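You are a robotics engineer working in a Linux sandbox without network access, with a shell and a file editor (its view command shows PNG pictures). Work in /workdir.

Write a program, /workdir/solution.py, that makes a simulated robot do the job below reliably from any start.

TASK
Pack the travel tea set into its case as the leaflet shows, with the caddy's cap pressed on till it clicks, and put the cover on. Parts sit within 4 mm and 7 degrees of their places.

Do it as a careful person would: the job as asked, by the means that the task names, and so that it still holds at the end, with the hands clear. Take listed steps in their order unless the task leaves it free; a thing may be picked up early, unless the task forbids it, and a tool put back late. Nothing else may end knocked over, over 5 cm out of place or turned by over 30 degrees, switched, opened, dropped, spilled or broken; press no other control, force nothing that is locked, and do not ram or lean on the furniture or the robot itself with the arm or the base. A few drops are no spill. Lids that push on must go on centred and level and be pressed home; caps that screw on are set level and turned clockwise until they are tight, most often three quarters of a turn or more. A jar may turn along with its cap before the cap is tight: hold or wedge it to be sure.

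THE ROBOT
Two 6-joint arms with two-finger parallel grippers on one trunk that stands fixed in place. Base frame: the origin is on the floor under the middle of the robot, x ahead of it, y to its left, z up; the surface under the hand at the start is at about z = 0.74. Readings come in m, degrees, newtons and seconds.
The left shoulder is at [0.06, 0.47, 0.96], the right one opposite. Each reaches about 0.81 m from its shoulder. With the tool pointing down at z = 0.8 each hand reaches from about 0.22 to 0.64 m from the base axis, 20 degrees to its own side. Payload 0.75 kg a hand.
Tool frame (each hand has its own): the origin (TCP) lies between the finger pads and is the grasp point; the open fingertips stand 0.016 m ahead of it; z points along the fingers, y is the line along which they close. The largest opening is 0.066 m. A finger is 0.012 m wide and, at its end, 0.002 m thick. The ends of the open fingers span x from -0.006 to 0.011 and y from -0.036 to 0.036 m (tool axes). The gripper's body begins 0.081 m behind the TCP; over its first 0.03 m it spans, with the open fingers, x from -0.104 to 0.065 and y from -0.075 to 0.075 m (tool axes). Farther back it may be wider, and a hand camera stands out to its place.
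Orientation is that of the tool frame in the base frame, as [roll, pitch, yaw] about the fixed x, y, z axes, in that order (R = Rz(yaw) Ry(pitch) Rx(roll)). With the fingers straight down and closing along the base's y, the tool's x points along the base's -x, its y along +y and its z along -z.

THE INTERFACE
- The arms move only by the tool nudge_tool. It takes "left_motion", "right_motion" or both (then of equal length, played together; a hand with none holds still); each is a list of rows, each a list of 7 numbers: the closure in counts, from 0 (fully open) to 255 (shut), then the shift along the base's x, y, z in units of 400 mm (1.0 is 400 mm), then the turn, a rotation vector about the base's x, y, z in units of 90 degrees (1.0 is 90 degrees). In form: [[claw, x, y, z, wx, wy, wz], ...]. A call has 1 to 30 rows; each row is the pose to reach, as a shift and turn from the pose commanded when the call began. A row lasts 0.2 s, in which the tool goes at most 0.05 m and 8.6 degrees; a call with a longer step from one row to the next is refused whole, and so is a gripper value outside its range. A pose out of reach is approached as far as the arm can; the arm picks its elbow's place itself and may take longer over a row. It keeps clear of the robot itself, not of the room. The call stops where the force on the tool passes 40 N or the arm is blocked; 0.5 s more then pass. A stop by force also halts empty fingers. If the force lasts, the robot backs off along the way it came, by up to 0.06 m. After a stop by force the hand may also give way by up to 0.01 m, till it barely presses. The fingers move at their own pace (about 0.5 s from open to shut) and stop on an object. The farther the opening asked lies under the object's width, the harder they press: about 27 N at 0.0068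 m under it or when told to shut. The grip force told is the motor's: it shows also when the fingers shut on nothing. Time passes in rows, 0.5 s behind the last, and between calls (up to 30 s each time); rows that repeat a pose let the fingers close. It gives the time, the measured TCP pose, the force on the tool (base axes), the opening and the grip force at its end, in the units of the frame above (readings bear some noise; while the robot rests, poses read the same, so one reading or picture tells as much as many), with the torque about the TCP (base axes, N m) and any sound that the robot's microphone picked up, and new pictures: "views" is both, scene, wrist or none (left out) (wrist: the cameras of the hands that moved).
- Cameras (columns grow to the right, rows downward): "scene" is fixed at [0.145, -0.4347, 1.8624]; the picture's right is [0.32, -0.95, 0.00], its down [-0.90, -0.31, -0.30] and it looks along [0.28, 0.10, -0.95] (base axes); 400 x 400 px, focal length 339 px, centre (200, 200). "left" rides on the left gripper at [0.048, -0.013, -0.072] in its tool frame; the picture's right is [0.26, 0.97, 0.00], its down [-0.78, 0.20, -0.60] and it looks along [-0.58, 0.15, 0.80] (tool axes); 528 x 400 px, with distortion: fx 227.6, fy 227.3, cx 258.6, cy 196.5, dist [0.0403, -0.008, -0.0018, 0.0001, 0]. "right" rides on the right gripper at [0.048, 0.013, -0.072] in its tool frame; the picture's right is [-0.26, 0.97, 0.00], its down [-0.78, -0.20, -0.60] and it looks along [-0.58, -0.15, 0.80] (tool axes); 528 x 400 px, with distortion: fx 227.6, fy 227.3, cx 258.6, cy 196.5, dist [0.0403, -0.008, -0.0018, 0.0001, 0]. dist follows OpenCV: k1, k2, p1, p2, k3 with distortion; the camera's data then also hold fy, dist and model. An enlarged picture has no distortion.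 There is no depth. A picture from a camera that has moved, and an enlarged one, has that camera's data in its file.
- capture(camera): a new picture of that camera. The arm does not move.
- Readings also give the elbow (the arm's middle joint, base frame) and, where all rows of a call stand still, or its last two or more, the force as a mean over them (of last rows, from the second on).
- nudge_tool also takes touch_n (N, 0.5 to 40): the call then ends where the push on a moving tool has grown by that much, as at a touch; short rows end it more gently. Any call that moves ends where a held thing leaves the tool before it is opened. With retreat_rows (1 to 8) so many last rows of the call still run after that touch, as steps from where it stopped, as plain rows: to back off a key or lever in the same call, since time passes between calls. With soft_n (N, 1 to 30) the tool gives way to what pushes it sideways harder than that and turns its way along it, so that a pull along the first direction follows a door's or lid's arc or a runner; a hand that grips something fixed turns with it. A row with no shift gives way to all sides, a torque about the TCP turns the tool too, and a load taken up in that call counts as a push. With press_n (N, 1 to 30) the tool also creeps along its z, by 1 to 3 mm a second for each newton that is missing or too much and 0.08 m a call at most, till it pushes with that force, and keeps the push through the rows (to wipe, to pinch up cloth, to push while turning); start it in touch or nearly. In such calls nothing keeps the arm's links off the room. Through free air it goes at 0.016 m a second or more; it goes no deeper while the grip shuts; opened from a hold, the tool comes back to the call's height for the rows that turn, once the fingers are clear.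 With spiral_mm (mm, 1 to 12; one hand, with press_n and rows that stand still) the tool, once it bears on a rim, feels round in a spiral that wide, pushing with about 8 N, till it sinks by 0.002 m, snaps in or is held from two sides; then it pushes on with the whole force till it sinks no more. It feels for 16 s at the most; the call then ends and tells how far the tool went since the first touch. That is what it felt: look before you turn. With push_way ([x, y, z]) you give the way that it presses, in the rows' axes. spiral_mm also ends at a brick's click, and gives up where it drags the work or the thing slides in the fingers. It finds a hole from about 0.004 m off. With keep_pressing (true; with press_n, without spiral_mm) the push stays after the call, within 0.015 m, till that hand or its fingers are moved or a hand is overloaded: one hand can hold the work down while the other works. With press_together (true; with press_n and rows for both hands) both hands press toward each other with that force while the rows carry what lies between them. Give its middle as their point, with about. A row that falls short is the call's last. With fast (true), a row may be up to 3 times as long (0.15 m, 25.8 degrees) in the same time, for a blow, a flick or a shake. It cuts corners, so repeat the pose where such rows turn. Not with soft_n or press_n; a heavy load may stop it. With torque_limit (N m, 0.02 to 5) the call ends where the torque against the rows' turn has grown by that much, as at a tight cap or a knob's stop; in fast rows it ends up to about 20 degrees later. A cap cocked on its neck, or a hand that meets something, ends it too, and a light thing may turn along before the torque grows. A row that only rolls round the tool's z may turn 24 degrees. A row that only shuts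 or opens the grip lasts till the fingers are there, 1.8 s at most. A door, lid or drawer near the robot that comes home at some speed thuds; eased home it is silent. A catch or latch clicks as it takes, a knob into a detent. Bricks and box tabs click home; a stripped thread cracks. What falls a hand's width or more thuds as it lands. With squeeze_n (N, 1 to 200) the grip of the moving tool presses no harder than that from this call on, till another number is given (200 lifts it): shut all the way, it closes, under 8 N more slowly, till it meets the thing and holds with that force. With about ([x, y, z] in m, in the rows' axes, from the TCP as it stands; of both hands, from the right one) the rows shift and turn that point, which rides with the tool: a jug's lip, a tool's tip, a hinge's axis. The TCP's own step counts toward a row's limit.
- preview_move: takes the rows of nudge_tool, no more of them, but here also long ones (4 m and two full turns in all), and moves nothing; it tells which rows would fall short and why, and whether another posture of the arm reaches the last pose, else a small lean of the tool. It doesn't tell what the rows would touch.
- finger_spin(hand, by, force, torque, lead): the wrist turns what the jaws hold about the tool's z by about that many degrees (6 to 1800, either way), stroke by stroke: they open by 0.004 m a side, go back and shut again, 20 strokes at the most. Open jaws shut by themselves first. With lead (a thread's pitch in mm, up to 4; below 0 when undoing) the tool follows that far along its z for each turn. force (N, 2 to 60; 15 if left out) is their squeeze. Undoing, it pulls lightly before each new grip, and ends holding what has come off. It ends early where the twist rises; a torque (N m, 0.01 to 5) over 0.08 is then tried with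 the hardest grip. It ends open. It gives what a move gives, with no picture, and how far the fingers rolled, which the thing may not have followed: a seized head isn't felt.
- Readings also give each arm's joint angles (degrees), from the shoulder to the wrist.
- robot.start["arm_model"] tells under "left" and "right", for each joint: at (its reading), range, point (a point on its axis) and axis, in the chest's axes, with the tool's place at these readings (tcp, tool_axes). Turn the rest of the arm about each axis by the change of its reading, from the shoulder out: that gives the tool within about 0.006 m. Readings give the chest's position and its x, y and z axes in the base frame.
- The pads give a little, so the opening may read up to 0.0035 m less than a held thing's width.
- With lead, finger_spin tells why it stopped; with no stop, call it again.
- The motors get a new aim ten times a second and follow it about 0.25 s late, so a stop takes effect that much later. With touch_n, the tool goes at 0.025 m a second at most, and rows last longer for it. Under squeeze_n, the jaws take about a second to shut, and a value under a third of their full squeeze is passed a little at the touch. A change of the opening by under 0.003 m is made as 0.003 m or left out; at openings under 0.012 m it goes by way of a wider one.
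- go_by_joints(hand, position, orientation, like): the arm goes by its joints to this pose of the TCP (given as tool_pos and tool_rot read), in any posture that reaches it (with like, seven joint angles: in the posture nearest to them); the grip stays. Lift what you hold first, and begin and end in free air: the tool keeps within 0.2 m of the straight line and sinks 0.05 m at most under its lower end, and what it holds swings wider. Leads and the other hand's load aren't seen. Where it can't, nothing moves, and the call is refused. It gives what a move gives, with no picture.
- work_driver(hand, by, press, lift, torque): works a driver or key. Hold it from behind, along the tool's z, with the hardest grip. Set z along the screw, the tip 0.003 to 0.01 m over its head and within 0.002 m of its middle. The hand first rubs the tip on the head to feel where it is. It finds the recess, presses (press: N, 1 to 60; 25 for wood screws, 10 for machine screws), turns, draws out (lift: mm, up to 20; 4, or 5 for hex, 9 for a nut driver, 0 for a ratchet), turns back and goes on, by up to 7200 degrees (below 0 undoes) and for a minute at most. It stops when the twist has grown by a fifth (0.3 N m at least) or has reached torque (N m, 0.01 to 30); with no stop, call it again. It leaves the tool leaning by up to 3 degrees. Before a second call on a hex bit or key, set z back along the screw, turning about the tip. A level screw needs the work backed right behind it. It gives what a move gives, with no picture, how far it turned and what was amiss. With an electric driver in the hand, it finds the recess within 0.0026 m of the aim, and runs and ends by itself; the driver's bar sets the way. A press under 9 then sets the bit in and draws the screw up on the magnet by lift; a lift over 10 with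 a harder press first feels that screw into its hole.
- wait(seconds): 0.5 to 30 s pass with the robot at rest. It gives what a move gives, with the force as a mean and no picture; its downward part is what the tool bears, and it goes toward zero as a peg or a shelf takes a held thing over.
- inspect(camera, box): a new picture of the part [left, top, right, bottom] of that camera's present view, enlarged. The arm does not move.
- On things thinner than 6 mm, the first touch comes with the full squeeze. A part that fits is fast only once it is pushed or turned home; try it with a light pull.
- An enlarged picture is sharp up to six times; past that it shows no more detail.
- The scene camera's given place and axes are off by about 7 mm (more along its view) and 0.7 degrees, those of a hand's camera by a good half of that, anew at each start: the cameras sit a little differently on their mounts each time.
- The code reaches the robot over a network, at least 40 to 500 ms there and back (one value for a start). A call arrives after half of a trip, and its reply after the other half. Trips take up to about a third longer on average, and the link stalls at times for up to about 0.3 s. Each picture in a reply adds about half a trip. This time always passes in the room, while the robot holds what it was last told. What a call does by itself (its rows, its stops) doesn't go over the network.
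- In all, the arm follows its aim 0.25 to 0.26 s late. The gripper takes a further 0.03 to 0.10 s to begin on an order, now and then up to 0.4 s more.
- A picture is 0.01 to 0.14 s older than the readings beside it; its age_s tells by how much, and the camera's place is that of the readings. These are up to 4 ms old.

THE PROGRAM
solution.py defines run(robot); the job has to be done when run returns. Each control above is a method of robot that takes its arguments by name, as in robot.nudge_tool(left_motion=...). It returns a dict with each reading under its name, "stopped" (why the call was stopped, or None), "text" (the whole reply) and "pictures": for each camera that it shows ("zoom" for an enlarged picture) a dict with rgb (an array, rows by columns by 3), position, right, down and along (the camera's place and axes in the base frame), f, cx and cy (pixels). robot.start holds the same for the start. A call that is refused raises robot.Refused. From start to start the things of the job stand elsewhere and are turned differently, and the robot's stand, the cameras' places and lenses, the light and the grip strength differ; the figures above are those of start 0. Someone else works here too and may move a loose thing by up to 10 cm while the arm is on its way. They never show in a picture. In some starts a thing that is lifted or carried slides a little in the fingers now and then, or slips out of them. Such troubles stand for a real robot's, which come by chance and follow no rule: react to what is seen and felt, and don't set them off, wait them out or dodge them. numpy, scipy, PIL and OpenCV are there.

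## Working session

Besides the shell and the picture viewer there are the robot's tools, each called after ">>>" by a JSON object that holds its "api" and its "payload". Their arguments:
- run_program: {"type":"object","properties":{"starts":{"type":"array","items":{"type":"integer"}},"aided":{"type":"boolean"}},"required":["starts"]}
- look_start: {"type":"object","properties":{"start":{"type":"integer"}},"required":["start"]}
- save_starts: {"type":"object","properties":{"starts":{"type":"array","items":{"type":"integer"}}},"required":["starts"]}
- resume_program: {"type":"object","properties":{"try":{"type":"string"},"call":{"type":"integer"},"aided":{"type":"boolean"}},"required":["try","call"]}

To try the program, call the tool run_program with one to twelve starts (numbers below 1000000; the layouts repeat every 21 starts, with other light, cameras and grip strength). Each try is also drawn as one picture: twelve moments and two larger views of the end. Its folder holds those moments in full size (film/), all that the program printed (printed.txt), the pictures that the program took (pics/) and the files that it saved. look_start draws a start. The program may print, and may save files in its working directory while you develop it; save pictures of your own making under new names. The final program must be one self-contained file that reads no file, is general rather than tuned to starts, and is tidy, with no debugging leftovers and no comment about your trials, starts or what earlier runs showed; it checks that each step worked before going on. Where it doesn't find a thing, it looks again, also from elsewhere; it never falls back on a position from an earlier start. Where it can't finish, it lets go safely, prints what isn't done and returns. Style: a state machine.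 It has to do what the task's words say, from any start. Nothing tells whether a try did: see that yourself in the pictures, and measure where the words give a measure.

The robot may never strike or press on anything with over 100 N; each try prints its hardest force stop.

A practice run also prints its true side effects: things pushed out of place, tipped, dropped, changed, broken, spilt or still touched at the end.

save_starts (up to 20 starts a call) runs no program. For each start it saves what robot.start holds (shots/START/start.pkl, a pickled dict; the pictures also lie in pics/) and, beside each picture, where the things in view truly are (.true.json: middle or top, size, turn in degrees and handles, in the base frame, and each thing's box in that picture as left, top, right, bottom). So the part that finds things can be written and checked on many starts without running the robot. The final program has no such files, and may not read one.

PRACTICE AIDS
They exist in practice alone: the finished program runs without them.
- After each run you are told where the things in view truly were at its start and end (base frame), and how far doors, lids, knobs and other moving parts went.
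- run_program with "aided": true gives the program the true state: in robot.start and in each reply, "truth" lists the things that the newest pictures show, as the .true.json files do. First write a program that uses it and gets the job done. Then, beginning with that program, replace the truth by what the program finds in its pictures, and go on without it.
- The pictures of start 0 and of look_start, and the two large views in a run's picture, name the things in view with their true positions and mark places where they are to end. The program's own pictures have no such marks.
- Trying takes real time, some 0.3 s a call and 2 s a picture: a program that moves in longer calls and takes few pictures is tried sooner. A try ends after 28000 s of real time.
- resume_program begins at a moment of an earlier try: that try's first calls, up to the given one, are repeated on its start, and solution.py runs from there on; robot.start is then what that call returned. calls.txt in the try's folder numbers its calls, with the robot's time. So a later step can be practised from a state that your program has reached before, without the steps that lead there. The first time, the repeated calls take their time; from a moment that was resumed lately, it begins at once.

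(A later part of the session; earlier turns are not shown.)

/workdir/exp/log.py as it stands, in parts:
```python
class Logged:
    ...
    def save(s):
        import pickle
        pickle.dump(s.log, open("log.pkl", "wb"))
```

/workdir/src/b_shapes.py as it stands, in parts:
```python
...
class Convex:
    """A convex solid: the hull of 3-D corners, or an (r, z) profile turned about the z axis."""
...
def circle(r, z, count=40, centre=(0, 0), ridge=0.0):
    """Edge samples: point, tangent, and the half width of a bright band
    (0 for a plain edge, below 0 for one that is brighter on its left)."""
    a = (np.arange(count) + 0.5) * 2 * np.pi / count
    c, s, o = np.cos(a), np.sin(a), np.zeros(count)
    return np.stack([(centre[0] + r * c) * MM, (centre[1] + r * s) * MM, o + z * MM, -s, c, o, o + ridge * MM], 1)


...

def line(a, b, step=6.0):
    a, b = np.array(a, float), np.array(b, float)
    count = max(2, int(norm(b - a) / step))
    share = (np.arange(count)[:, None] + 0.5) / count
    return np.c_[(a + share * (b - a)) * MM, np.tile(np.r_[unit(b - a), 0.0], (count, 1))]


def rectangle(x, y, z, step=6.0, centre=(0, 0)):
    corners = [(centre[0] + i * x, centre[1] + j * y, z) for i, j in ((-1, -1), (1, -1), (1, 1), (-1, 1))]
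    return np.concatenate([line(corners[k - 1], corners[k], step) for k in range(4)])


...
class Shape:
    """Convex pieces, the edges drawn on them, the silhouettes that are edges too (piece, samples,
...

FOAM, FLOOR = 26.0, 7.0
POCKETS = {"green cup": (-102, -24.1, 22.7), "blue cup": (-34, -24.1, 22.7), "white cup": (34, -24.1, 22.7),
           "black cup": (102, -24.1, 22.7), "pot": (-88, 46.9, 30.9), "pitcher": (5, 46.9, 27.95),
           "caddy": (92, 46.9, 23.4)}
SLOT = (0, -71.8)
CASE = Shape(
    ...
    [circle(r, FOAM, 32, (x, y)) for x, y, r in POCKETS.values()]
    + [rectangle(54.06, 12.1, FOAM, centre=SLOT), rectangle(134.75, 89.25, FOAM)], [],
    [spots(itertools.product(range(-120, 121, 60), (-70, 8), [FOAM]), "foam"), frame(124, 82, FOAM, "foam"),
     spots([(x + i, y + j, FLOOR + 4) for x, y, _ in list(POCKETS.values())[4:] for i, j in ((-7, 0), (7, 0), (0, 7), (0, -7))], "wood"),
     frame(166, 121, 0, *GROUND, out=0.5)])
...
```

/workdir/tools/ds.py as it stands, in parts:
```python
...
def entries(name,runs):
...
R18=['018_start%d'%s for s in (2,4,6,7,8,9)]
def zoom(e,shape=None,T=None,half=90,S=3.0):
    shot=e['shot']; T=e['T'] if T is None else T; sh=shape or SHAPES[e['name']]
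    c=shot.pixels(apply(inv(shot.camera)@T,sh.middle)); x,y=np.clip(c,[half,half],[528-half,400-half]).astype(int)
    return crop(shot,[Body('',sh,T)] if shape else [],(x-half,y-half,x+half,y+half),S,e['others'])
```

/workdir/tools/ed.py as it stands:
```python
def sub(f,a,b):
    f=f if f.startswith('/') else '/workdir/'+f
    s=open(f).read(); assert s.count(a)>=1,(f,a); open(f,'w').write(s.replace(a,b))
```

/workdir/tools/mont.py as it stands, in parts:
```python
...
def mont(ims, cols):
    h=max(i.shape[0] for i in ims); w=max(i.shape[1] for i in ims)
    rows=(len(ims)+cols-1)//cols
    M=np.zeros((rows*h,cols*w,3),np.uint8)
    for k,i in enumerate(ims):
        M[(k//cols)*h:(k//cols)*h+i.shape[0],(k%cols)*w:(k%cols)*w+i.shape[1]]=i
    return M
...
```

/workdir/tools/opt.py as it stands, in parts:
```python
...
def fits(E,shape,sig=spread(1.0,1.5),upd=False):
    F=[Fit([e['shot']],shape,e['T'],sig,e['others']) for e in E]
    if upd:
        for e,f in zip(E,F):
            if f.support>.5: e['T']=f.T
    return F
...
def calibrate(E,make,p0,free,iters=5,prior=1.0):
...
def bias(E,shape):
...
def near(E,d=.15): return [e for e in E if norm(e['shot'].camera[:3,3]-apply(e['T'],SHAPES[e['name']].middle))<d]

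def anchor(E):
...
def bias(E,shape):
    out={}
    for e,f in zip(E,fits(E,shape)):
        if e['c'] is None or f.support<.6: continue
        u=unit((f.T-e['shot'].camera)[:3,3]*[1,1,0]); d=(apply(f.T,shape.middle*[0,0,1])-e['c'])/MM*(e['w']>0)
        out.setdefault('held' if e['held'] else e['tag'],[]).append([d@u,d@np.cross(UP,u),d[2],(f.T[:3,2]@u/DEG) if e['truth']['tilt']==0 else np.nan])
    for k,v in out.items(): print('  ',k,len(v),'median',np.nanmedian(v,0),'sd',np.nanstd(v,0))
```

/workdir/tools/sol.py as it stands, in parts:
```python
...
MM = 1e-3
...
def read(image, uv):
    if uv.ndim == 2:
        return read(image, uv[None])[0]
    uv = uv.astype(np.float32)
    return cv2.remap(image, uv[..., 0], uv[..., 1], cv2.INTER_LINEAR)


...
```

```bash
cd /workdir/tools; python - <<'E'
from ed import sub
sub('src/b_shapes.py','''FOAM, FLOOR = 26.0, 7.0
POCKETS = {"green cup": (-102, -24.1, 22.7), "blue cup": (-34, -24.1, 22.7), "white cup": (34, -24.1, 22.7),
           "black cup": (102, -24.1, 22.7), "pot": (-88, 46.9, 30.9), "pitcher": (5, 46.9, 27.95),
           "caddy": (92, 46.9, 23.4)}
SLOT = (0, -71.8)''','''FOAM, FLOOR = 26.0, 10.0
POCKETS = {"green cup": (-102, -23.8, 23.3), "blue cup": (-34, -23.8, 23.3), "white cup": (34, -23.8, 23.3),
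           "black cup": (102, -23.8, 23.3), "pot": (-88, 47, 31.45), "pitcher": (5, 47, 28.5), "caddy": (92, 47, 23.95)}
SLOT = (0, -71.5)''')
sub('src/b_shapes.py','[rectangle(54.06, 12.1, FOAM, centre=SLOT), rectangle(134.75, 89.25, FOAM)]','[rectangle(54.55, 12.85, FOAM, centre=SLOT), signed(rectangle(134.9, 89.8, 27), 1)]')
sub('src/b_shapes.py','''def line(a, b, step=6.0):''','''def signed(edges, way):
    """The edges of an outline that is brighter outside (way 1) or inside (way -1), seen from above."""
    return edges * [1, 1, 1, way, way, way, 0] - [0, 0, 0, 0, 0, 0, MM]


def line(a, b, step=6.0):''')
sub('src/b_shapes.py','below 0 for one that is brighter on its left','below 0 for one that is brighter on its right')
sub('src/b_shapes.py','FLOOR + 4) for x, y, _','FLOOR + 1) for x, y, _')
E
cat > o2.py <<'E'
from opt import *
which=sys.argv[1]
def show(E,sh,n=6,half=90):
    H=[e for e in E if e['held']]; O=[e for e in E if not e['held']]; H=H[::max(1,len(H)//4)][:4]+O[::max(1,len(O)//2)][:2]
    save('../out/m1.png',mont([zoom(e,sh,f.T,half) for e,f in zip(H,fits(H,sh))],3))
E=anchor(near(entries(which,R18[:4] if which=='cup' else R18),.15 if which!='scoop' else .2)); print(which,len(E))
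def ves(zs):
    def make(*p):
        r=p[:len(zs)+1]; rc,zc,t=p[len(zs)+1:]
        return Shape([Convex(list(zip(r,zs+[zc])))],[circle(rc,zc+.7,56,ridge=1.6)],[(0,64,3.,zc-3)],fine=[circle(rc,zc,56,ridge=t)])
    return make
if which=='cup': make=ves([0,4.5,9,15]); p=[14,18.4,20.75,22.05,23.6,21.9,33,1.1]; free=[1,2,3,4,5,6,7]
if which=='pot': make=ves([0,6,11,17,30]); p=[21,27.7,29.6,30,29.6,28.5,27.2,44.8,1.2]; free=range(1,9)
if which=='pitcher': make=ves([0,6,11,17,35]); p=[19,24.4,26.4,27,26.4,25.2,24,58.8,1.2]; free=range(1,9)
exec(open('o2m.py').read())
bias(E,make(*p)); p=calibrate(E,make,p,free,iters=5); bias(E,make(*p)); show(E,make(*p))
E
touch o2m.py; for n in cup pot pitcher; do python o2.py $n; done
```

```text
cup 99
   approach 22 median [ 0.    0.    0.97 -0.33] sd [0.   0.   0.55 0.62]
   held 46 median [ 0.54  0.07  0.78 -0.29] sd [0.57 0.45 0.42 0.42]
   check 11 median [ 0.27  0.08  1.27 -0.28] sd [0.64 0.4  0.31 0.28]
[14.   18.46 20.85 22.1  23.86 22.   33.35  1.03] support 0.917 held 0.886
[14.   18.53 20.93 22.13 23.96 22.06 33.44  1.02] support 0.918 held 0.889
[14.   18.59 20.98 22.16 24.   22.08 33.45  1.01] support 0.918 held 0.890
[14.   18.64 21.01 22.17 24.03 22.09 33.44  1.01] support 0.919 held 0.892
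[14.   18.67 21.03 22.18 24.04 22.09 33.41  1.01] support 0.919 held 0.891
sd [0.06 0.03 0.02 0.06 0.02 0.08 0.01]
   approach 22 median [ 0.    0.    0.34 -0.17] sd [0.   0.   0.51 0.57]
   held 46 median [ 1.09  0.08  0.15 -0.15] sd [0.69 0.44 0.39 0.28]
   check 11 median [ 0.83  0.1   0.69 -0.03] sd [0.7  0.39 0.39 0.42]
pot 46
   approach 10 median [ 0.    0.   -0.05 -0.27] sd [0.   0.   0.23 0.25]
   held 12 median [ 0.52 -0.38  1.29  0.35] sd [0.46 0.32 0.49 0.12]
   check 6 median [1.03 0.01 0.4  0.1 ] sd [0.6  0.23 0.39 0.26]
[21.   27.85 29.7  30.21 29.96 28.66 27.12 45.12  1.07] support 0.899 held 0.873
[21.   27.94 29.77 30.33 30.1  28.76 27.15 45.29  1.04] support 0.916 held 0.884
[21.   28.03 29.85 30.41 30.18 28.82 27.2  45.34  1.04] support 0.917 held 0.886
[21.   28.12 29.91 30.46 30.23 28.86 27.23 45.34  1.04] support 0.917 held 0.886
[21.   28.19 29.95 30.5  30.26 28.84 27.26 45.31  1.04] support 0.915 held 0.884
sd [0.06 0.04 0.03 0.04 0.11 0.04 0.09 0.01]
   approach 10 median [ 0.    0.   -0.41 -0.7 ] sd [0.   0.   0.31 0.12]
   held 12 median [ 1.21 -0.36  0.82 -0.03] sd [0.47 0.3  0.51 0.13]
   check 6 median [ 1.49 -0.01  0.26 -0.15] sd [0.37 0.22 0.27 0.41]
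pitcher 41
   approach 10 median [0.   0.   0.47 0.29] sd [0.   0.   0.4  0.09]
   held 9 median [-0.17 -0.23  1.01  0.38] sd [0.57 0.52 0.84 0.34]
   check 3 median [0.32 0.07 1.23 0.35] sd [0.48 0.18 0.32 0.03]
[19.   24.67 26.58 27.16 26.47 25.07 23.9  59.32  1.22] support 0.903 held 0.868
[19.   24.83 26.71 27.29 26.59 25.12 23.96 59.64  1.22] support 0.903 held 0.864
[19.   24.97 26.83 27.4  26.68 25.18 24.03 59.81  1.21] support 0.900 held 0.859
[19.   25.1  26.91 27.47 26.75 25.23 24.08 59.88  1.2 ] support 0.899 held 0.858
[19.   25.22 26.98 27.52 26.79 25.28 24.12 59.87  1.2 ] support 0.899 held 0.857
sd [0.07 0.04 0.03 0.04 0.11 0.04 0.11 0.02]
   approach 10 median [ 0.    0.   -0.72 -0.32] sd [0.   0.   0.37 0.09]
   held 9 median [ 0.59 -0.24 -0.05 -0.2 ] sd [0.53 0.47 0.29 0.11]
   check 3 median [ 0.94  0.07 -0.   -0.26] sd [0.57 0.17 0.31 0.03]
```

View /workdir/out/m1.png

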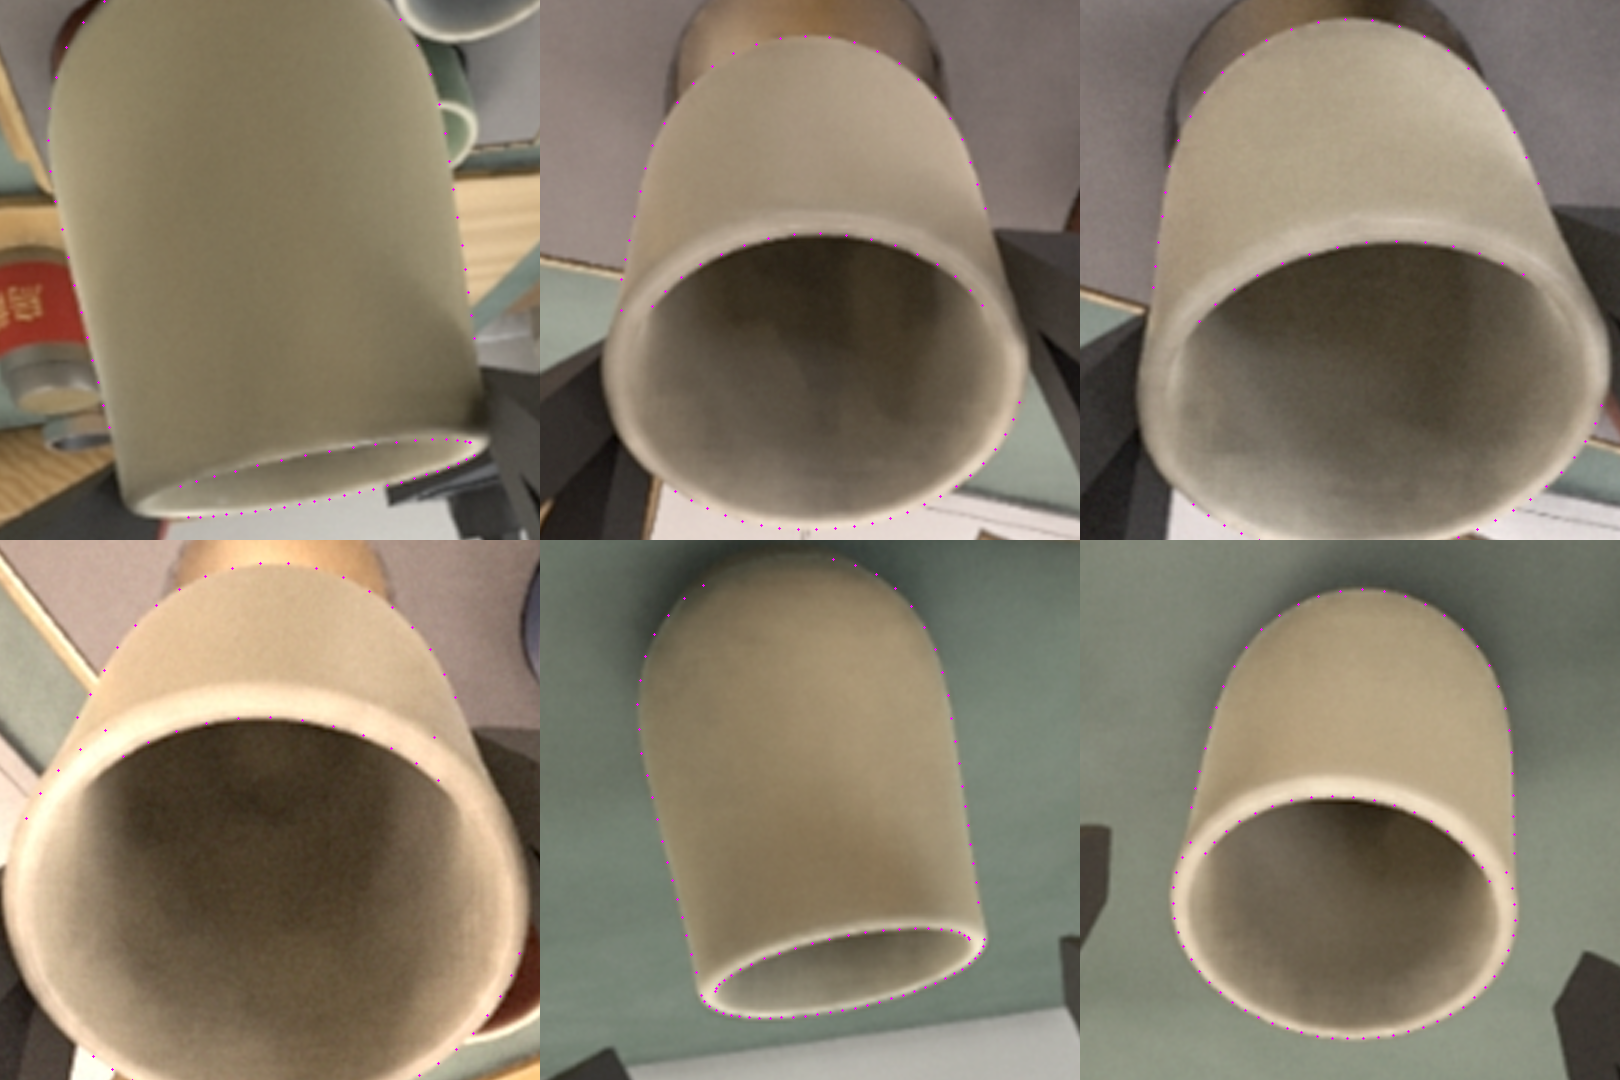

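```bash
cd /workdir/tools; python - <<'E'
from ed import sub
sub('src/b_shapes.py','FOAM, FLOOR = 26.0, 10.0','FOAM, FLOOR = 25.0, 10.0')
sub('src/b_shapes.py','rectangle(134.9, 89.8, 27)','rectangle(134.9, 89.8, FOAM + 1.1)')
E
cat > o2m.py <<'E'
if which=='caddy':
    def make(r,zs,rn,rf,zf,l1,l0,zb,rs,zt):
        return Shape([Convex([(r-1,0),(r,1),(r,zs-1),(r-1,zs)]),Convex([(rn,zs),(rn,zt),(rf,zf)])],
            [circle(rf,zf),circle(r,l1),circle(r,l0)],[(0,56,-1,zs-2),(1,40,zs+3,zt+.5)])
    p=[22.5,51,20,18.7,63,44.7,9,0,0,61.5]; free=[0,1,2,3,4,5,6]
if which=='cap':
    def make(r,z1,rt,zt,z0): return Shape([Convex([(r,z0),(r,z1),(rt,zt)])],[circle(rt,zt,56)],[(0,56,-1,z1-.5)])
    p=[23,14.5,21.3,16,0]; free=range(5)
if which=='infuser':
    def make(r,zc,ri,rb,z1,r0,z0): return Shape([Convex([(r,z1),(r,zc)]),Convex([(r0,z0),(rb,2),(rb,z1)])],[circle(25.3,37,56,ridge=1.8)],[(0,56,z1-1,zc-1),(1,48,-1,z1-1)],fine=[circle(r,zc,56),circle(ri,zc,56)])
    p=[27,37,23.4,23,28,21,0]; free=range(7)
if which=='lid':
    def make(r0,z0,r1,z1,r2,z2,rk,zk,rt,zt,rk0): return Shape([Convex([(r0,z0),(r1,z1),(r2,z2),(18,12),(7,14)]),Convex([(rk0,13),(rk,zk),(rt,zt)]),Convex([(21,0),(21,6)])],[],[(0,72,0,30),(1,28,15,30)])
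    p=[26.5,6,27.6,7.5,27.2,9,7.3,24.5,6,27,7]; free=range(11)
E
for n in cup pot pitcher caddy; do python o2.py $n; done
```

```text
cup 99
   approach 22 median [ 0.    0.    0.97 -0.33] sd [0.   0.   0.55 0.62]
   held 46 median [ 0.48  0.08 -0.12 -0.27] sd [0.57 0.44 0.41 0.4 ]
   check 11 median [ 0.2   0.11  0.37 -0.23] sd [0.64 0.4  0.3  0.28]
[14.   18.54 20.86 22.07 23.76 21.95 33.05  1.03] support 0.917 held 0.885
[14.   18.66 20.95 22.1  23.85 21.98 33.    1.01] support 0.919 held 0.890
[14.   18.76 21.01 22.12 23.89 21.99 32.93  1.  ] support 0.919 held 0.891
[14.   18.84 21.06 22.14 23.91 22.   32.85  1.  ] support 0.920 held 0.893
[14.   18.91 21.09 22.15 23.92 22.01 32.77  1.  ] support 0.919 held 0.892
sd [0.06 0.03 0.02 0.07 0.02 0.08 0.01]
   approach 22 median [ 0.    0.    0.97 -0.21] sd [0.   0.   0.53 0.6 ]
   held 46 median [ 0.84  0.09 -0.22 -0.16] sd [0.64 0.44 0.39 0.29]
   check 11 median [0.49 0.12 0.47 0.11] sd [0.7  0.41 0.3  0.28]
pot 46
   approach 10 median [ 0.    0.   -0.05 -0.27] sd [0.   0.   0.23 0.25]
   held 12 median [ 0.46 -0.37  0.31  0.35] sd [0.48 0.32 0.47 0.12]
   check 6 median [ 0.78 -0.04  0.05  0.46] sd [0.58 0.17 0.32 0.49]
[21.   27.85 29.68 30.17 29.9  28.6  27.06 44.97  1.07] support 0.894 held 0.873
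[21.   27.96 29.73 30.25 30.   28.65 27.06 45.01  1.04] support 0.919 held 0.895
[21.   28.07 29.8  30.32 30.06 28.7  27.09 45.01  1.03] support 0.920 held 0.895
[21.   28.14 29.85 30.36 30.1  28.75 27.12 44.98  1.03] support 0.914 held 0.886
[21.   28.21 29.89 30.38 30.11 28.76 27.14 44.93  1.03] support 0.915 held 0.886
sd [0.06 0.04 0.03 0.04 0.11 0.03 0.1  0.01]
   approach 10 median [ 0.    0.    0.13 -0.72] sd [0.   0.   0.36 0.13]
   held 12 median [ 0.94 -0.34  0.24 -0.06] sd [0.47 0.29 0.48 0.13]
   check 6 median [ 1.27 -0.02  0.08 -0.06] sd [0.44 0.2  0.19 0.56]
pitcher 41
   approach 10 median [0.   0.   0.47 0.29] sd [0.   0.   0.4  0.09]
   held 9 median [-0.18 -0.23  0.07  0.38] sd [0.49 0.45 0.55 0.25]
   check 3 median [0.3  0.06 0.32 0.35] sd [0.48 0.18 0.3  0.03]
[19.   24.69 26.56 27.13 26.43 25.02 23.86 59.15  1.22] support 0.901 held 0.864
[19.   24.87 26.69 27.24 26.51 25.05 23.9  59.35  1.21] support 0.902 held 0.862
[19.   25.02 26.79 27.32 26.58 25.11 23.96 59.42  1.21] support 0.900 held 0.858
[19.   25.17 26.88 27.38 26.63 25.15 24.   59.4   1.2 ] support 0.899 held 0.857
[19.   25.29 26.95 27.42 26.66 25.18 24.03 59.35  1.2 ] support 0.899 held 0.857
sd [0.07 0.04 0.03 0.04 0.11 0.04 0.11 0.02]
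   approach 10 median [ 0.    0.   -0.27 -0.34] sd [0.   0.   0.41 0.09]
   held 9 median [ 0.41 -0.23 -0.5  -0.19] sd [0.49 0.44 0.29 0.12]
   check 3 median [ 0.78  0.06 -0.29 -0.31] sd [0.57 0.17 0.31 0.04]
caddy 37
   approach 8 median [ 0.    0.    0.65 -0.16] sd [0.   0.   0.68 0.47]
   held 6 median [-0.42  0.08 -0.6  -0.13] sd [0.7  0.46 0.64 0.64]
   check 3 median [-0.54  0.17  0.21  0.07] sd [1.91 0.33 1.18 0.47]
[22.58 50.98 20.11 18.8  62.64 44.01  7.98  0.    0.   61.5 ] support 0.824 held 0.822
[22.6  50.97 20.15 18.84 62.44 43.66  7.59  0.    0.   61.5 ] support 0.848 held 0.853
[22.59 50.94 20.16 18.82 62.36 43.54  7.51  0.    0.   61.5 ] support 0.847 held 0.853
[22.59 50.95 20.16 18.82 62.34 43.5   7.49  0.    0.   61.5 ] support 0.846 held 0.852
[22.58 50.97 20.14 18.81 62.33 43.49  7.49  0.    0.   61.5 ] support 0.847 held 0.854
sd [0.04 1.   0.08 0.04 0.12 0.11 0.06]
   approach 8 median [0.   0.   0.47 0.19] sd [0.   0.   0.65 0.38]
   held 6 median [ 0.07  0.09 -0.53  0.03] sd [0.63 0.46 0.7  0.57]
   check 3 median [ 0.06  0.01 -0.06  0.08] sd [2.02 0.3  0.81 0.53]
```

View /workdir/out/m1.png

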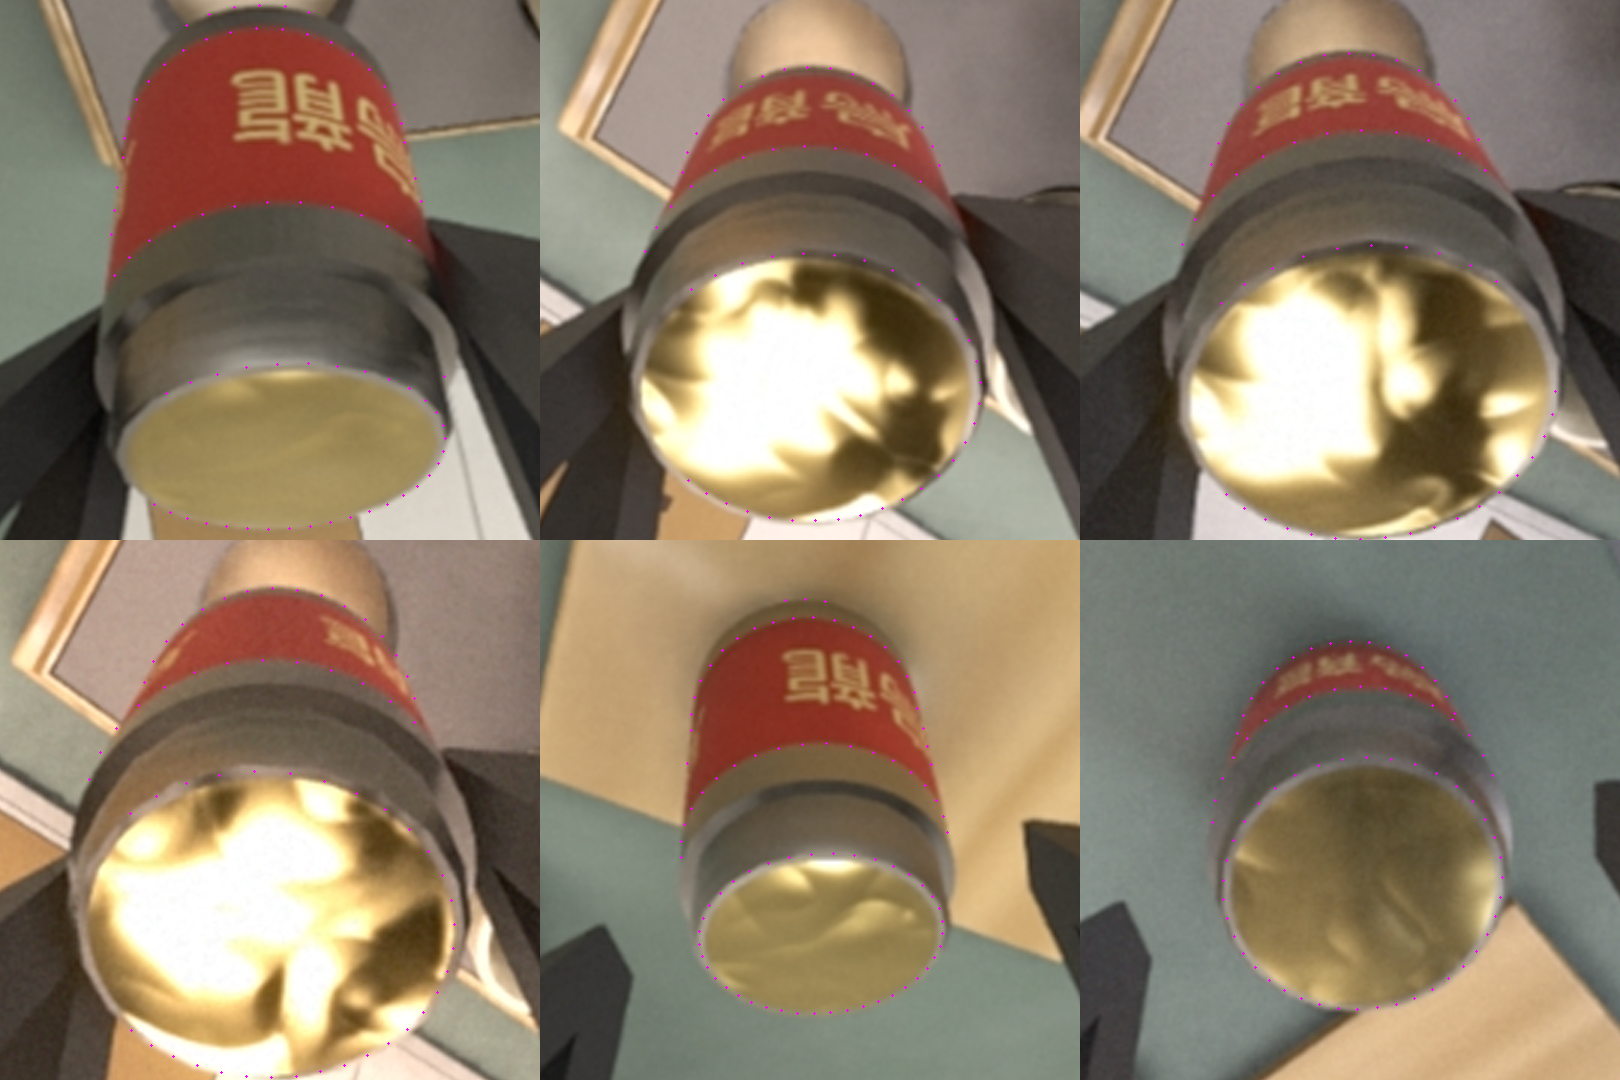

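```bash
cd /workdir/tools; for n in cap infuser lid; do python o2.py $n; cp ../out/m1.png ../out/m_$n.png; done; python - <<'E'
import cv2,numpy as np
ims=[cv2.resize(cv2.imread(f'/workdir/out/m_{n}.png'),None,fx=.75,fy=.75,interpolation=cv2.INTER_AREA) for n in ('infuser','lid')]
cv2.imwrite('/workdir/out/m1.png',np.vstack(ims))
E
```

```text
cap 42
   approach 8 median [0.   0.   0.01 0.03] sd [0.   0.   0.25 1.85]
   check 3 median [ 0.08 -0.23 -1.14  0.68] sd [0.28 0.97 2.77 0.07]
   held 6 median [ 0.12 -0.75 -0.92 -0.24] sd [0.72 0.41 1.34 1.86]
   press 2 median [ 0.65 -1.45 -2.62  0.04] sd [0.59 0.84 3.3  0.  ]
[22.76 14.34 21.2  15.83 -0.6 ] support 0.824 held 0.862
[22.66 14.7  21.12 15.66 -0.82] support 0.833 held 0.868
[22.62 14.4  21.09 15.52 -0.96] support 0.834 held 0.869
[22.6  14.53 21.07 15.43 -1.03] support 0.835 held 0.870
[22.48 14.5  21.14 15.18  0.  ] support 0.857 held 0.895
sd [0.1  1.   0.08 0.34 1.  ]
   approach 8 median [0.   0.   1.65 1.18] sd [0.   0.   0.44 2.22]
   check 3 median [ 0.12 -0.21 -0.18  2.5 ] sd [0.09 0.97 2.66 2.09]
   held 6 median [-1.65 -0.69  0.55  0.52] sd [1.18 0.5  1.64 1.54]
   press 2 median [ 0.56 -1.57 -1.71  1.04] sd [1.02 0.79 2.66 0.  ]
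infuser 33
   approach 10 median [ 0.    0.    0.43 -0.23] sd [0.   0.   0.38 0.09]
   held 6 median [ 1.2  -0.47  0.12 -0.13] sd [0.96 0.26 1.32 0.12]
   check 1 median [ 1.31  0.2   1.2  -0.86] sd [0. 0. 0. 0.]
[27.07 36.63 23.64 23.16 26.81 21.   -0.  ] support 0.838 held 0.820
[27.04 36.6  23.64 23.11 26.05 21.   -0.  ] support 0.866 held 0.850
[27.07 36.46 23.67 23.21 25.5  21.    0.  ] support 0.884 held 0.871
[27.06 36.42 23.67 23.24 25.29 21.   -0.  ] support 0.890 held 0.877
[27.06 36.46 23.66 23.23 25.27 21.   -0.  ] support 0.892 held 0.880
sd [0.06 0.1  0.05 0.08 0.1  1.   1.  ]
   approach 10 median [ 0.    0.    0.27 -0.1 ] sd [0.   0.   0.36 0.12]
   held 6 median [ 1.4  -0.49 -0.02 -0.13] sd [0.96 0.26 1.31 0.14]
   check 1 median [ 1.59  0.18  0.75 -1.21] sd [0. 0. 0. 0.]
lid 32
   approach 7 median [0.   0.   0.05 0.47] sd [0.   0.   0.36 0.5 ]
   held 3 median [ 0.62 -0.33  0.03  0.61] sd [0.7  0.13 0.46 0.  ]
   check 1 median [ 0.51 -0.93  1.19 -1.14] sd [0. 0. 0. 0.]
[26.27  6.17 27.54  7.83 27.36  8.88  7.13 25.15  6.3  27.01  7.38] support 0.855 held 0.885
[26.42  6.16 27.53  7.67 27.49  8.59  7.08 24.97  6.7  26.55  7.56] support 0.860 held 0.885
[26.5   6.18 27.51  7.57 27.51  8.45  7.05 24.19  6.83 26.37  7.7 ] support 0.860 held 0.886
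[26.41  6.21 27.5   7.68 27.48  8.51  6.96 24.72  6.79 26.43  7.86] support 0.861 held 0.887
[26.4   6.24 27.49  7.7  27.47  8.55  6.9  24.82  6.78 26.43  7.92] support 0.861 held 0.885
sd [0.23 0.16 0.05 0.31 0.04 0.25 0.13 0.94 0.09 0.27 0.14]
   approach 7 median [ 0.    0.   -0.2   0.03] sd [0.   0.   0.43 0.67]
   held 3 median [ 0.52 -0.36 -0.42 -0.18] sd [0.69 0.13 0.41 0.  ]
   check 1 median [ 0.46 -0.66  0.7  -1.28] sd [0. 0. 0. 0.]
```

View /workdir/out/m1.png

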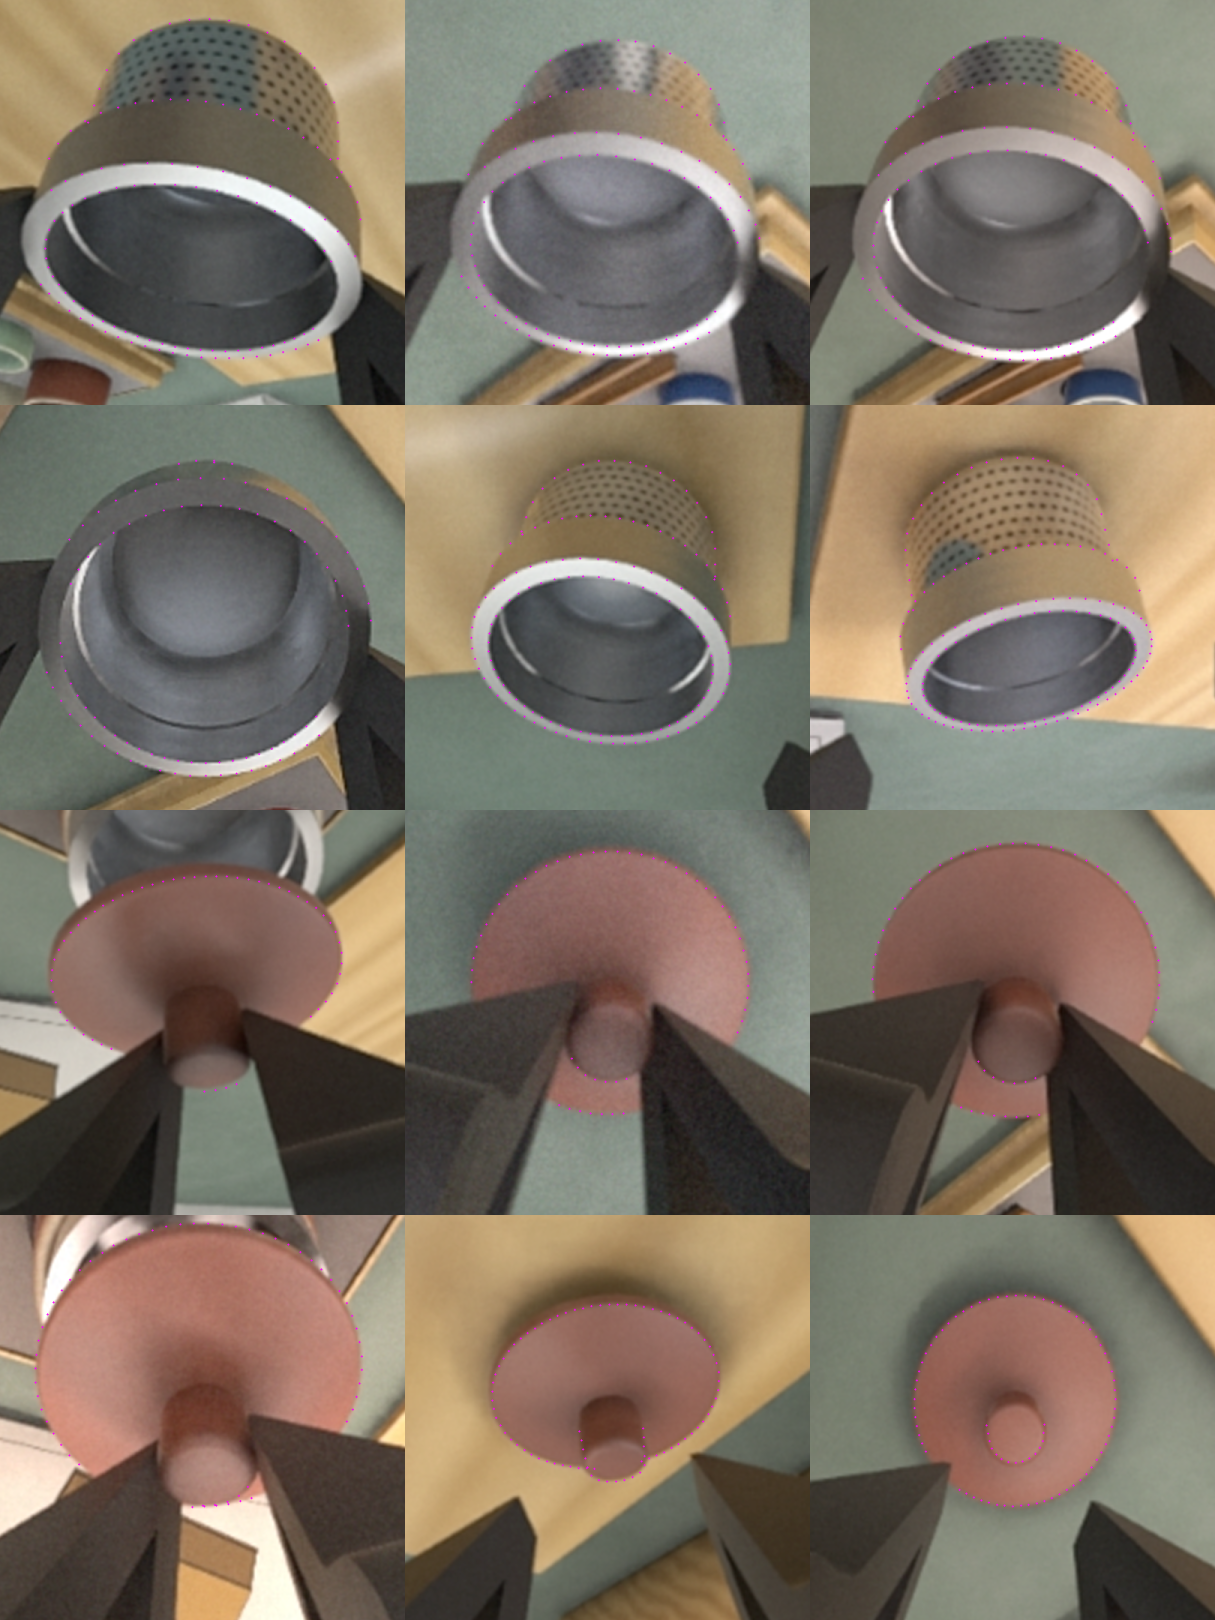

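```bash
cd /workdir/tools; cat >> o2m.py <<'E'
if which=='lid':
    def make(r0,z0,r1,z1,rk0,rk,zk,rt,zt): return Shape([Convex([(r0,z0),(r1,z1),(18,12),(7,14)]),Convex([(rk0,13),(rk,zk),(rt,zt)]),Convex([(21,0),(21,6)])],[],[(0,72,0,30),(1,28,15,30)],fine=[circle(r1,z1,60)])
    p=[27.5,7,27.4,9,7.7,7,25,6.6,26.6]; free=range(9)
if which=='cap':
    def make(r,z1,rt,zt,z0): return Shape([Convex([(r,z0),(r,z1),(rt,zt)])],[circle(rt,zt,56)],[(0,56,-1,z1+.5)])
    p=[23,14.5,21.3,16,0]; free=[0,1,2]
E
python o2.py lid; python - <<'E'
from opt import *
E=near(entries('cap',R18)); H=[e for e in E if e['held']]
print([(e['run'][-1],e['i'],e['tag'][:3]) for e in E])
S=[e for e in E if e['run'][-1] in '49' and e['tag']!='approach']
save('../out/m1.png',mont([zoom(e,None,None,80,2.4) for e in S][:16],4))
E
```

```text
lid 32
   approach 7 median [ 0.    0.   -0.39 -0.6 ] sd [0.   0.   0.44 0.2 ]
   held 3 median [ 0.13 -0.33 -0.3   0.5 ] sd [0.35 0.39 0.79 0.  ]
   check 1 median [ 0.3  -0.8   1.08 -0.74] sd [0. 0. 0. 0.]
[27.5   7.   27.35  9.11  7.88  6.94 24.42  6.77 26.59] support 0.869 held 0.888
[27.5   7.   27.32  9.21  7.91  6.88 25.04  6.71 26.78] support 0.875 held 0.899
[27.5   7.   27.34  9.25  7.95  6.78 25.2   6.72 26.83] support 0.875 held 0.899
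[27.5   7.   27.34  9.3   7.97  6.67 25.    6.71 26.89] support 0.874 held 0.897
[27.5   7.   27.34  9.33  7.97  7.   25.    6.67 26.96] support 0.874 held 0.898
sd [1.   1.   0.12 0.44 0.12 1.   1.   0.07 0.39]
   approach 7 median [ 0.    0.   -0.36 -0.64] sd [0.   0.   0.39 0.26]
   held 3 median [ 0.11 -0.3   0.06  0.25] sd [0.79 0.06 0.41 0.  ]
   check 1 median [ 0.21 -0.78  1.14 -0.9 ] sd [0. 0. 0. 0.]
[('2', 251, 'app'), ('2', 260, 'set'), ('2', 262, 'set'), ('2', 264, 'set'), ('2', 273, 'che'), ('2', 288, 'pre'), ('4', 409, 'app'), ('4', 415, 'set'), ('4', 417, 'set'), ('4', 424, 'che'), ('4', 434, 'app'), ('4', 440, 'set'), ('4', 442, 'set'), ('4', 444, 'set'), ('4', 453, 'che'), ('4', 468, 'pre'), ('6', 394, 'app'), ('6', 400, 'set'), ('6', 402, 'set'), ('6', 407, 'che'), ('6', 417, 'app'), ('6', 424, 'set'), ('6', 426, 'set'), ('6', 428, 'set'), ('6', 434, 'che'), ('6', 449, 'pre'), ('8', 409, 'app'), ('8', 415, 'set'), ('8', 417, 'set'), ('8', 425, 'che'), ('8', 435, 'app'), ('8', 441, 'set'), ('8', 443, 'set'), ('8', 445, 'set'), ('8', 453, 'che'), ('8', 470, 'pre'), ('9', 410, 'app'), ('9', 416, 'set'), ('9', 418, 'set'), ('9', 420, 'set'), ('9', 429, 'che'), ('9', 445, 'pre')]
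```

View /workdir/out/m1.png

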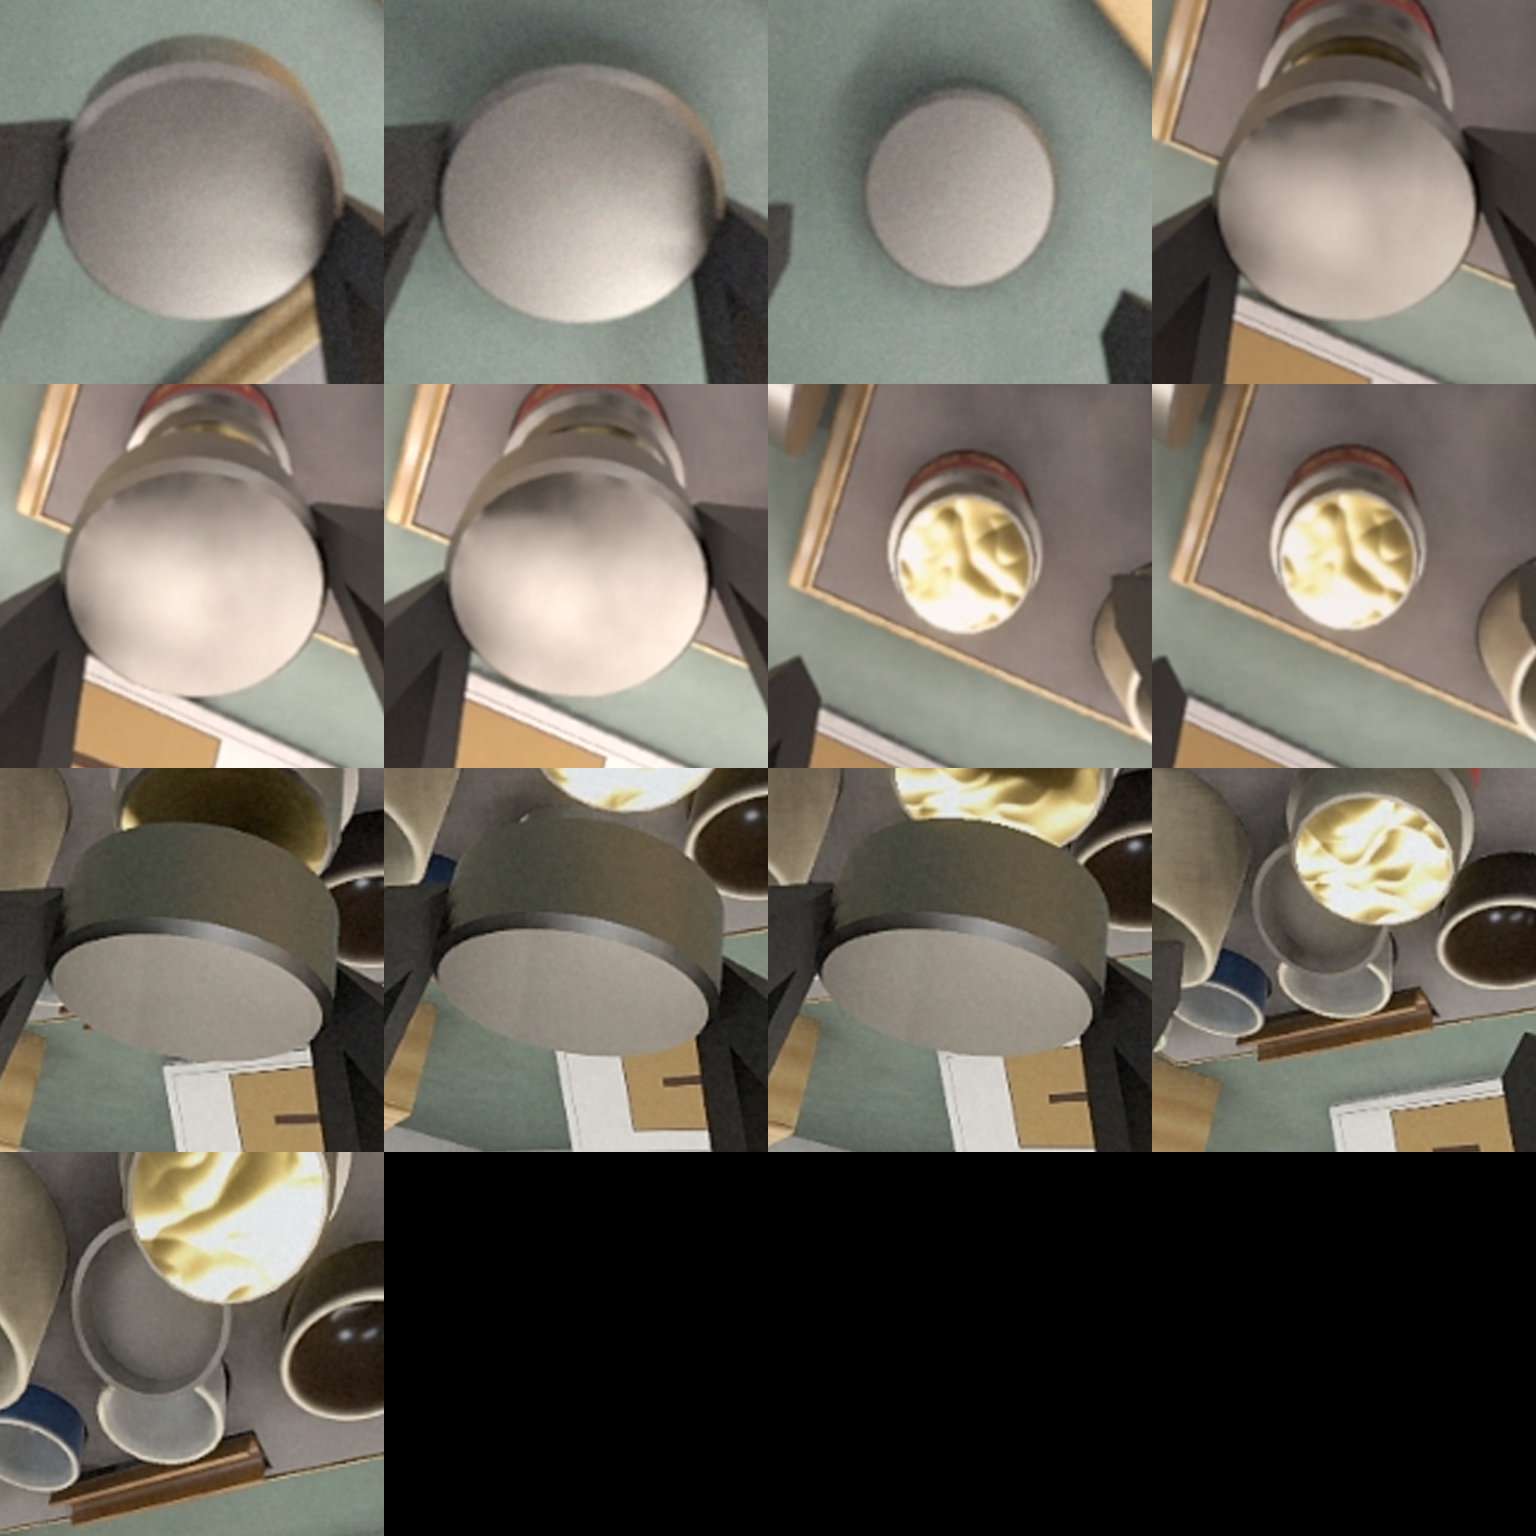

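```bash
cd /workdir/tools; cat >> o2m.py <<'E'
if which=='cap':
    E=[e for e in E if e['truth'] and (e['held'] or e['tag']=='approach' or e['run'][-1] in '26')]
    def make(r,z1,rt,zt,z0): return Shape([Convex([(r,z0),(r,z1),(rt,zt)])],[circle(rt,zt,56)],[(0,56,-1,z1-.5)],fine=[circle(rt,zt,56),circle(r,z1,56)])
    p=[23,14.3,21.2,16,0]; free=[0,1,2,3,4]
if which=='scoop':
    def make(L,w,wi,h,y1,z1,y2,z2,y3,z3,zi,yi1,zi1,yi2,zi2):
        def tr(section,*sides): return Convex([(x,side*y,z) for x in (-L,L) for side in sides for y,z in section])
        return Shape([tr([(0,0),(y1,z1),(y2,z2),(y3,z3),(w,11),(w,h)],-1,1)],
        [line((-L+1,y,h),(L-1,y,h),4.01) for y in (-w,-wi,wi,w)]
        +[line((x,side*a[0],a[1]),(x,side*b[0],b[1]),1.2) for x in (-L,L) for side in (-1,1) for a,b in (((0,zi),(yi1,zi1)),((yi1,zi1),(yi2,zi2)),((yi2,zi2),(wi,11)),((wi,h),(w,h)))],
        [(0,90,-1,h-.5)],walls=[tr(part,side) for side in (-1,1) for part in ([(0,0),(y1,z1),(y2,z2),(yi2,zi2),(0,zi)],[(y2,z2),(w,9),(w,h),(wi,h),(yi2,zi2)])])
    p=[53,11,8.2,15,4,.6,8,3.4,10.3,7,2.8,3.3,3.4,6.5,6]; free=[0,1,2,3,7,8,10,12,14]
E
python o2.py cap; sed -i 's/show(E,make(\*p))/show(E,make(*p),half=130 if which=="scoop" else 90)/; s/zoom(e,sh,f.T,half)/zoom(e,sh,f.T,half,270\/half)/' o2.py; python o2.py scoop
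```

```text
cap 42
   approach 8 median [ 0.    0.   -0.09  0.72] sd [0.   0.   0.24 0.38]
   check 1 median [ 0.24 -0.23 -0.85  1.61] sd [0. 0. 0. 0.]
   held 5 median [-0.04 -0.63 -0.43 -0.2 ] sd [0.64 0.4  0.62 0.01]
[22.76 14.33 21.26 15.94 -0.6 ] support 0.784 held 0.814
[22.61 14.37 21.18 16.04 -0.57] support 0.822 held 0.856
[22.51 14.38 21.1  16.09 -0.54] support 0.834 held 0.865
[22.46 14.37 21.07 16.1  -0.54] support 0.834 held 0.864
[22.44 14.37 21.05 16.1  -0.54] support 0.836 held 0.865
sd [0.06 0.09 0.05 0.09 0.13]
   approach 8 median [0.   0.   0.56 0.37] sd [0.   0.   0.28 0.3 ]
   check 1 median [ 0.12 -0.2  -0.78  0.18] sd [0. 0. 0. 0.]
   held 6 median [-0.31 -0.8  -0.56 -0.38] sd [0.62 0.53 1.34 2.05]
   press 1 median [ 0.12 -2.49 -5.99  4.03] sd [0. 0. 0. 0.]
scoop 56
   approach 19 median [ 0.    0.   -0.24 -1.08] sd [0.   0.   0.6  0.45]
   held 18 median [-0.1   0.04 -1.88 -0.4 ] sd [0.64 0.31 0.64 0.47]
   check 6 median [-0.47  0.13 -1.48 -1.07] sd [0.67 0.35 0.38 0.71]
[52.99 10.91  8.08 14.76  4.    0.6   8.    2.96 10.22  7.    3.14  3.3   3.53  6.5   5.98] support 0.898 held 0.865
[53.02 10.9   8.06 14.43  4.    0.6   8.    2.66 10.37  7.    2.91  3.3   3.3   6.5   5.69] support 0.910 held 0.887
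[53.03 10.9   8.06 14.21  4.    0.6   8.    2.54 10.42  7.    2.71  3.3   3.1   6.5   5.46] support 0.911 held 0.890
[53.03 10.9   8.06 14.07  4.    0.6   8.    2.42 10.44  7.    2.58  3.3   2.95  6.5   5.32] support 0.911 held 0.891
[53.03 10.9   8.06 13.99  4.    0.6   8.    2.36 10.44  7.    2.49  3.3   2.87  6.5   5.25] support 0.911 held 0.891
sd [0.05 0.02 0.01 0.14 0.31 0.13 0.17 0.15 0.17]
   approach 20 median [ 0.    0.    0.53 -0.64] sd [0.   0.   0.51 0.76]
   held 18 median [-0.22  0.01 -1.24 -0.02] sd [0.56 0.29 0.66 0.43]
   check 6 median [-0.45  0.09 -0.76 -0.68] sd [0.48 0.35 0.36 0.61]
```

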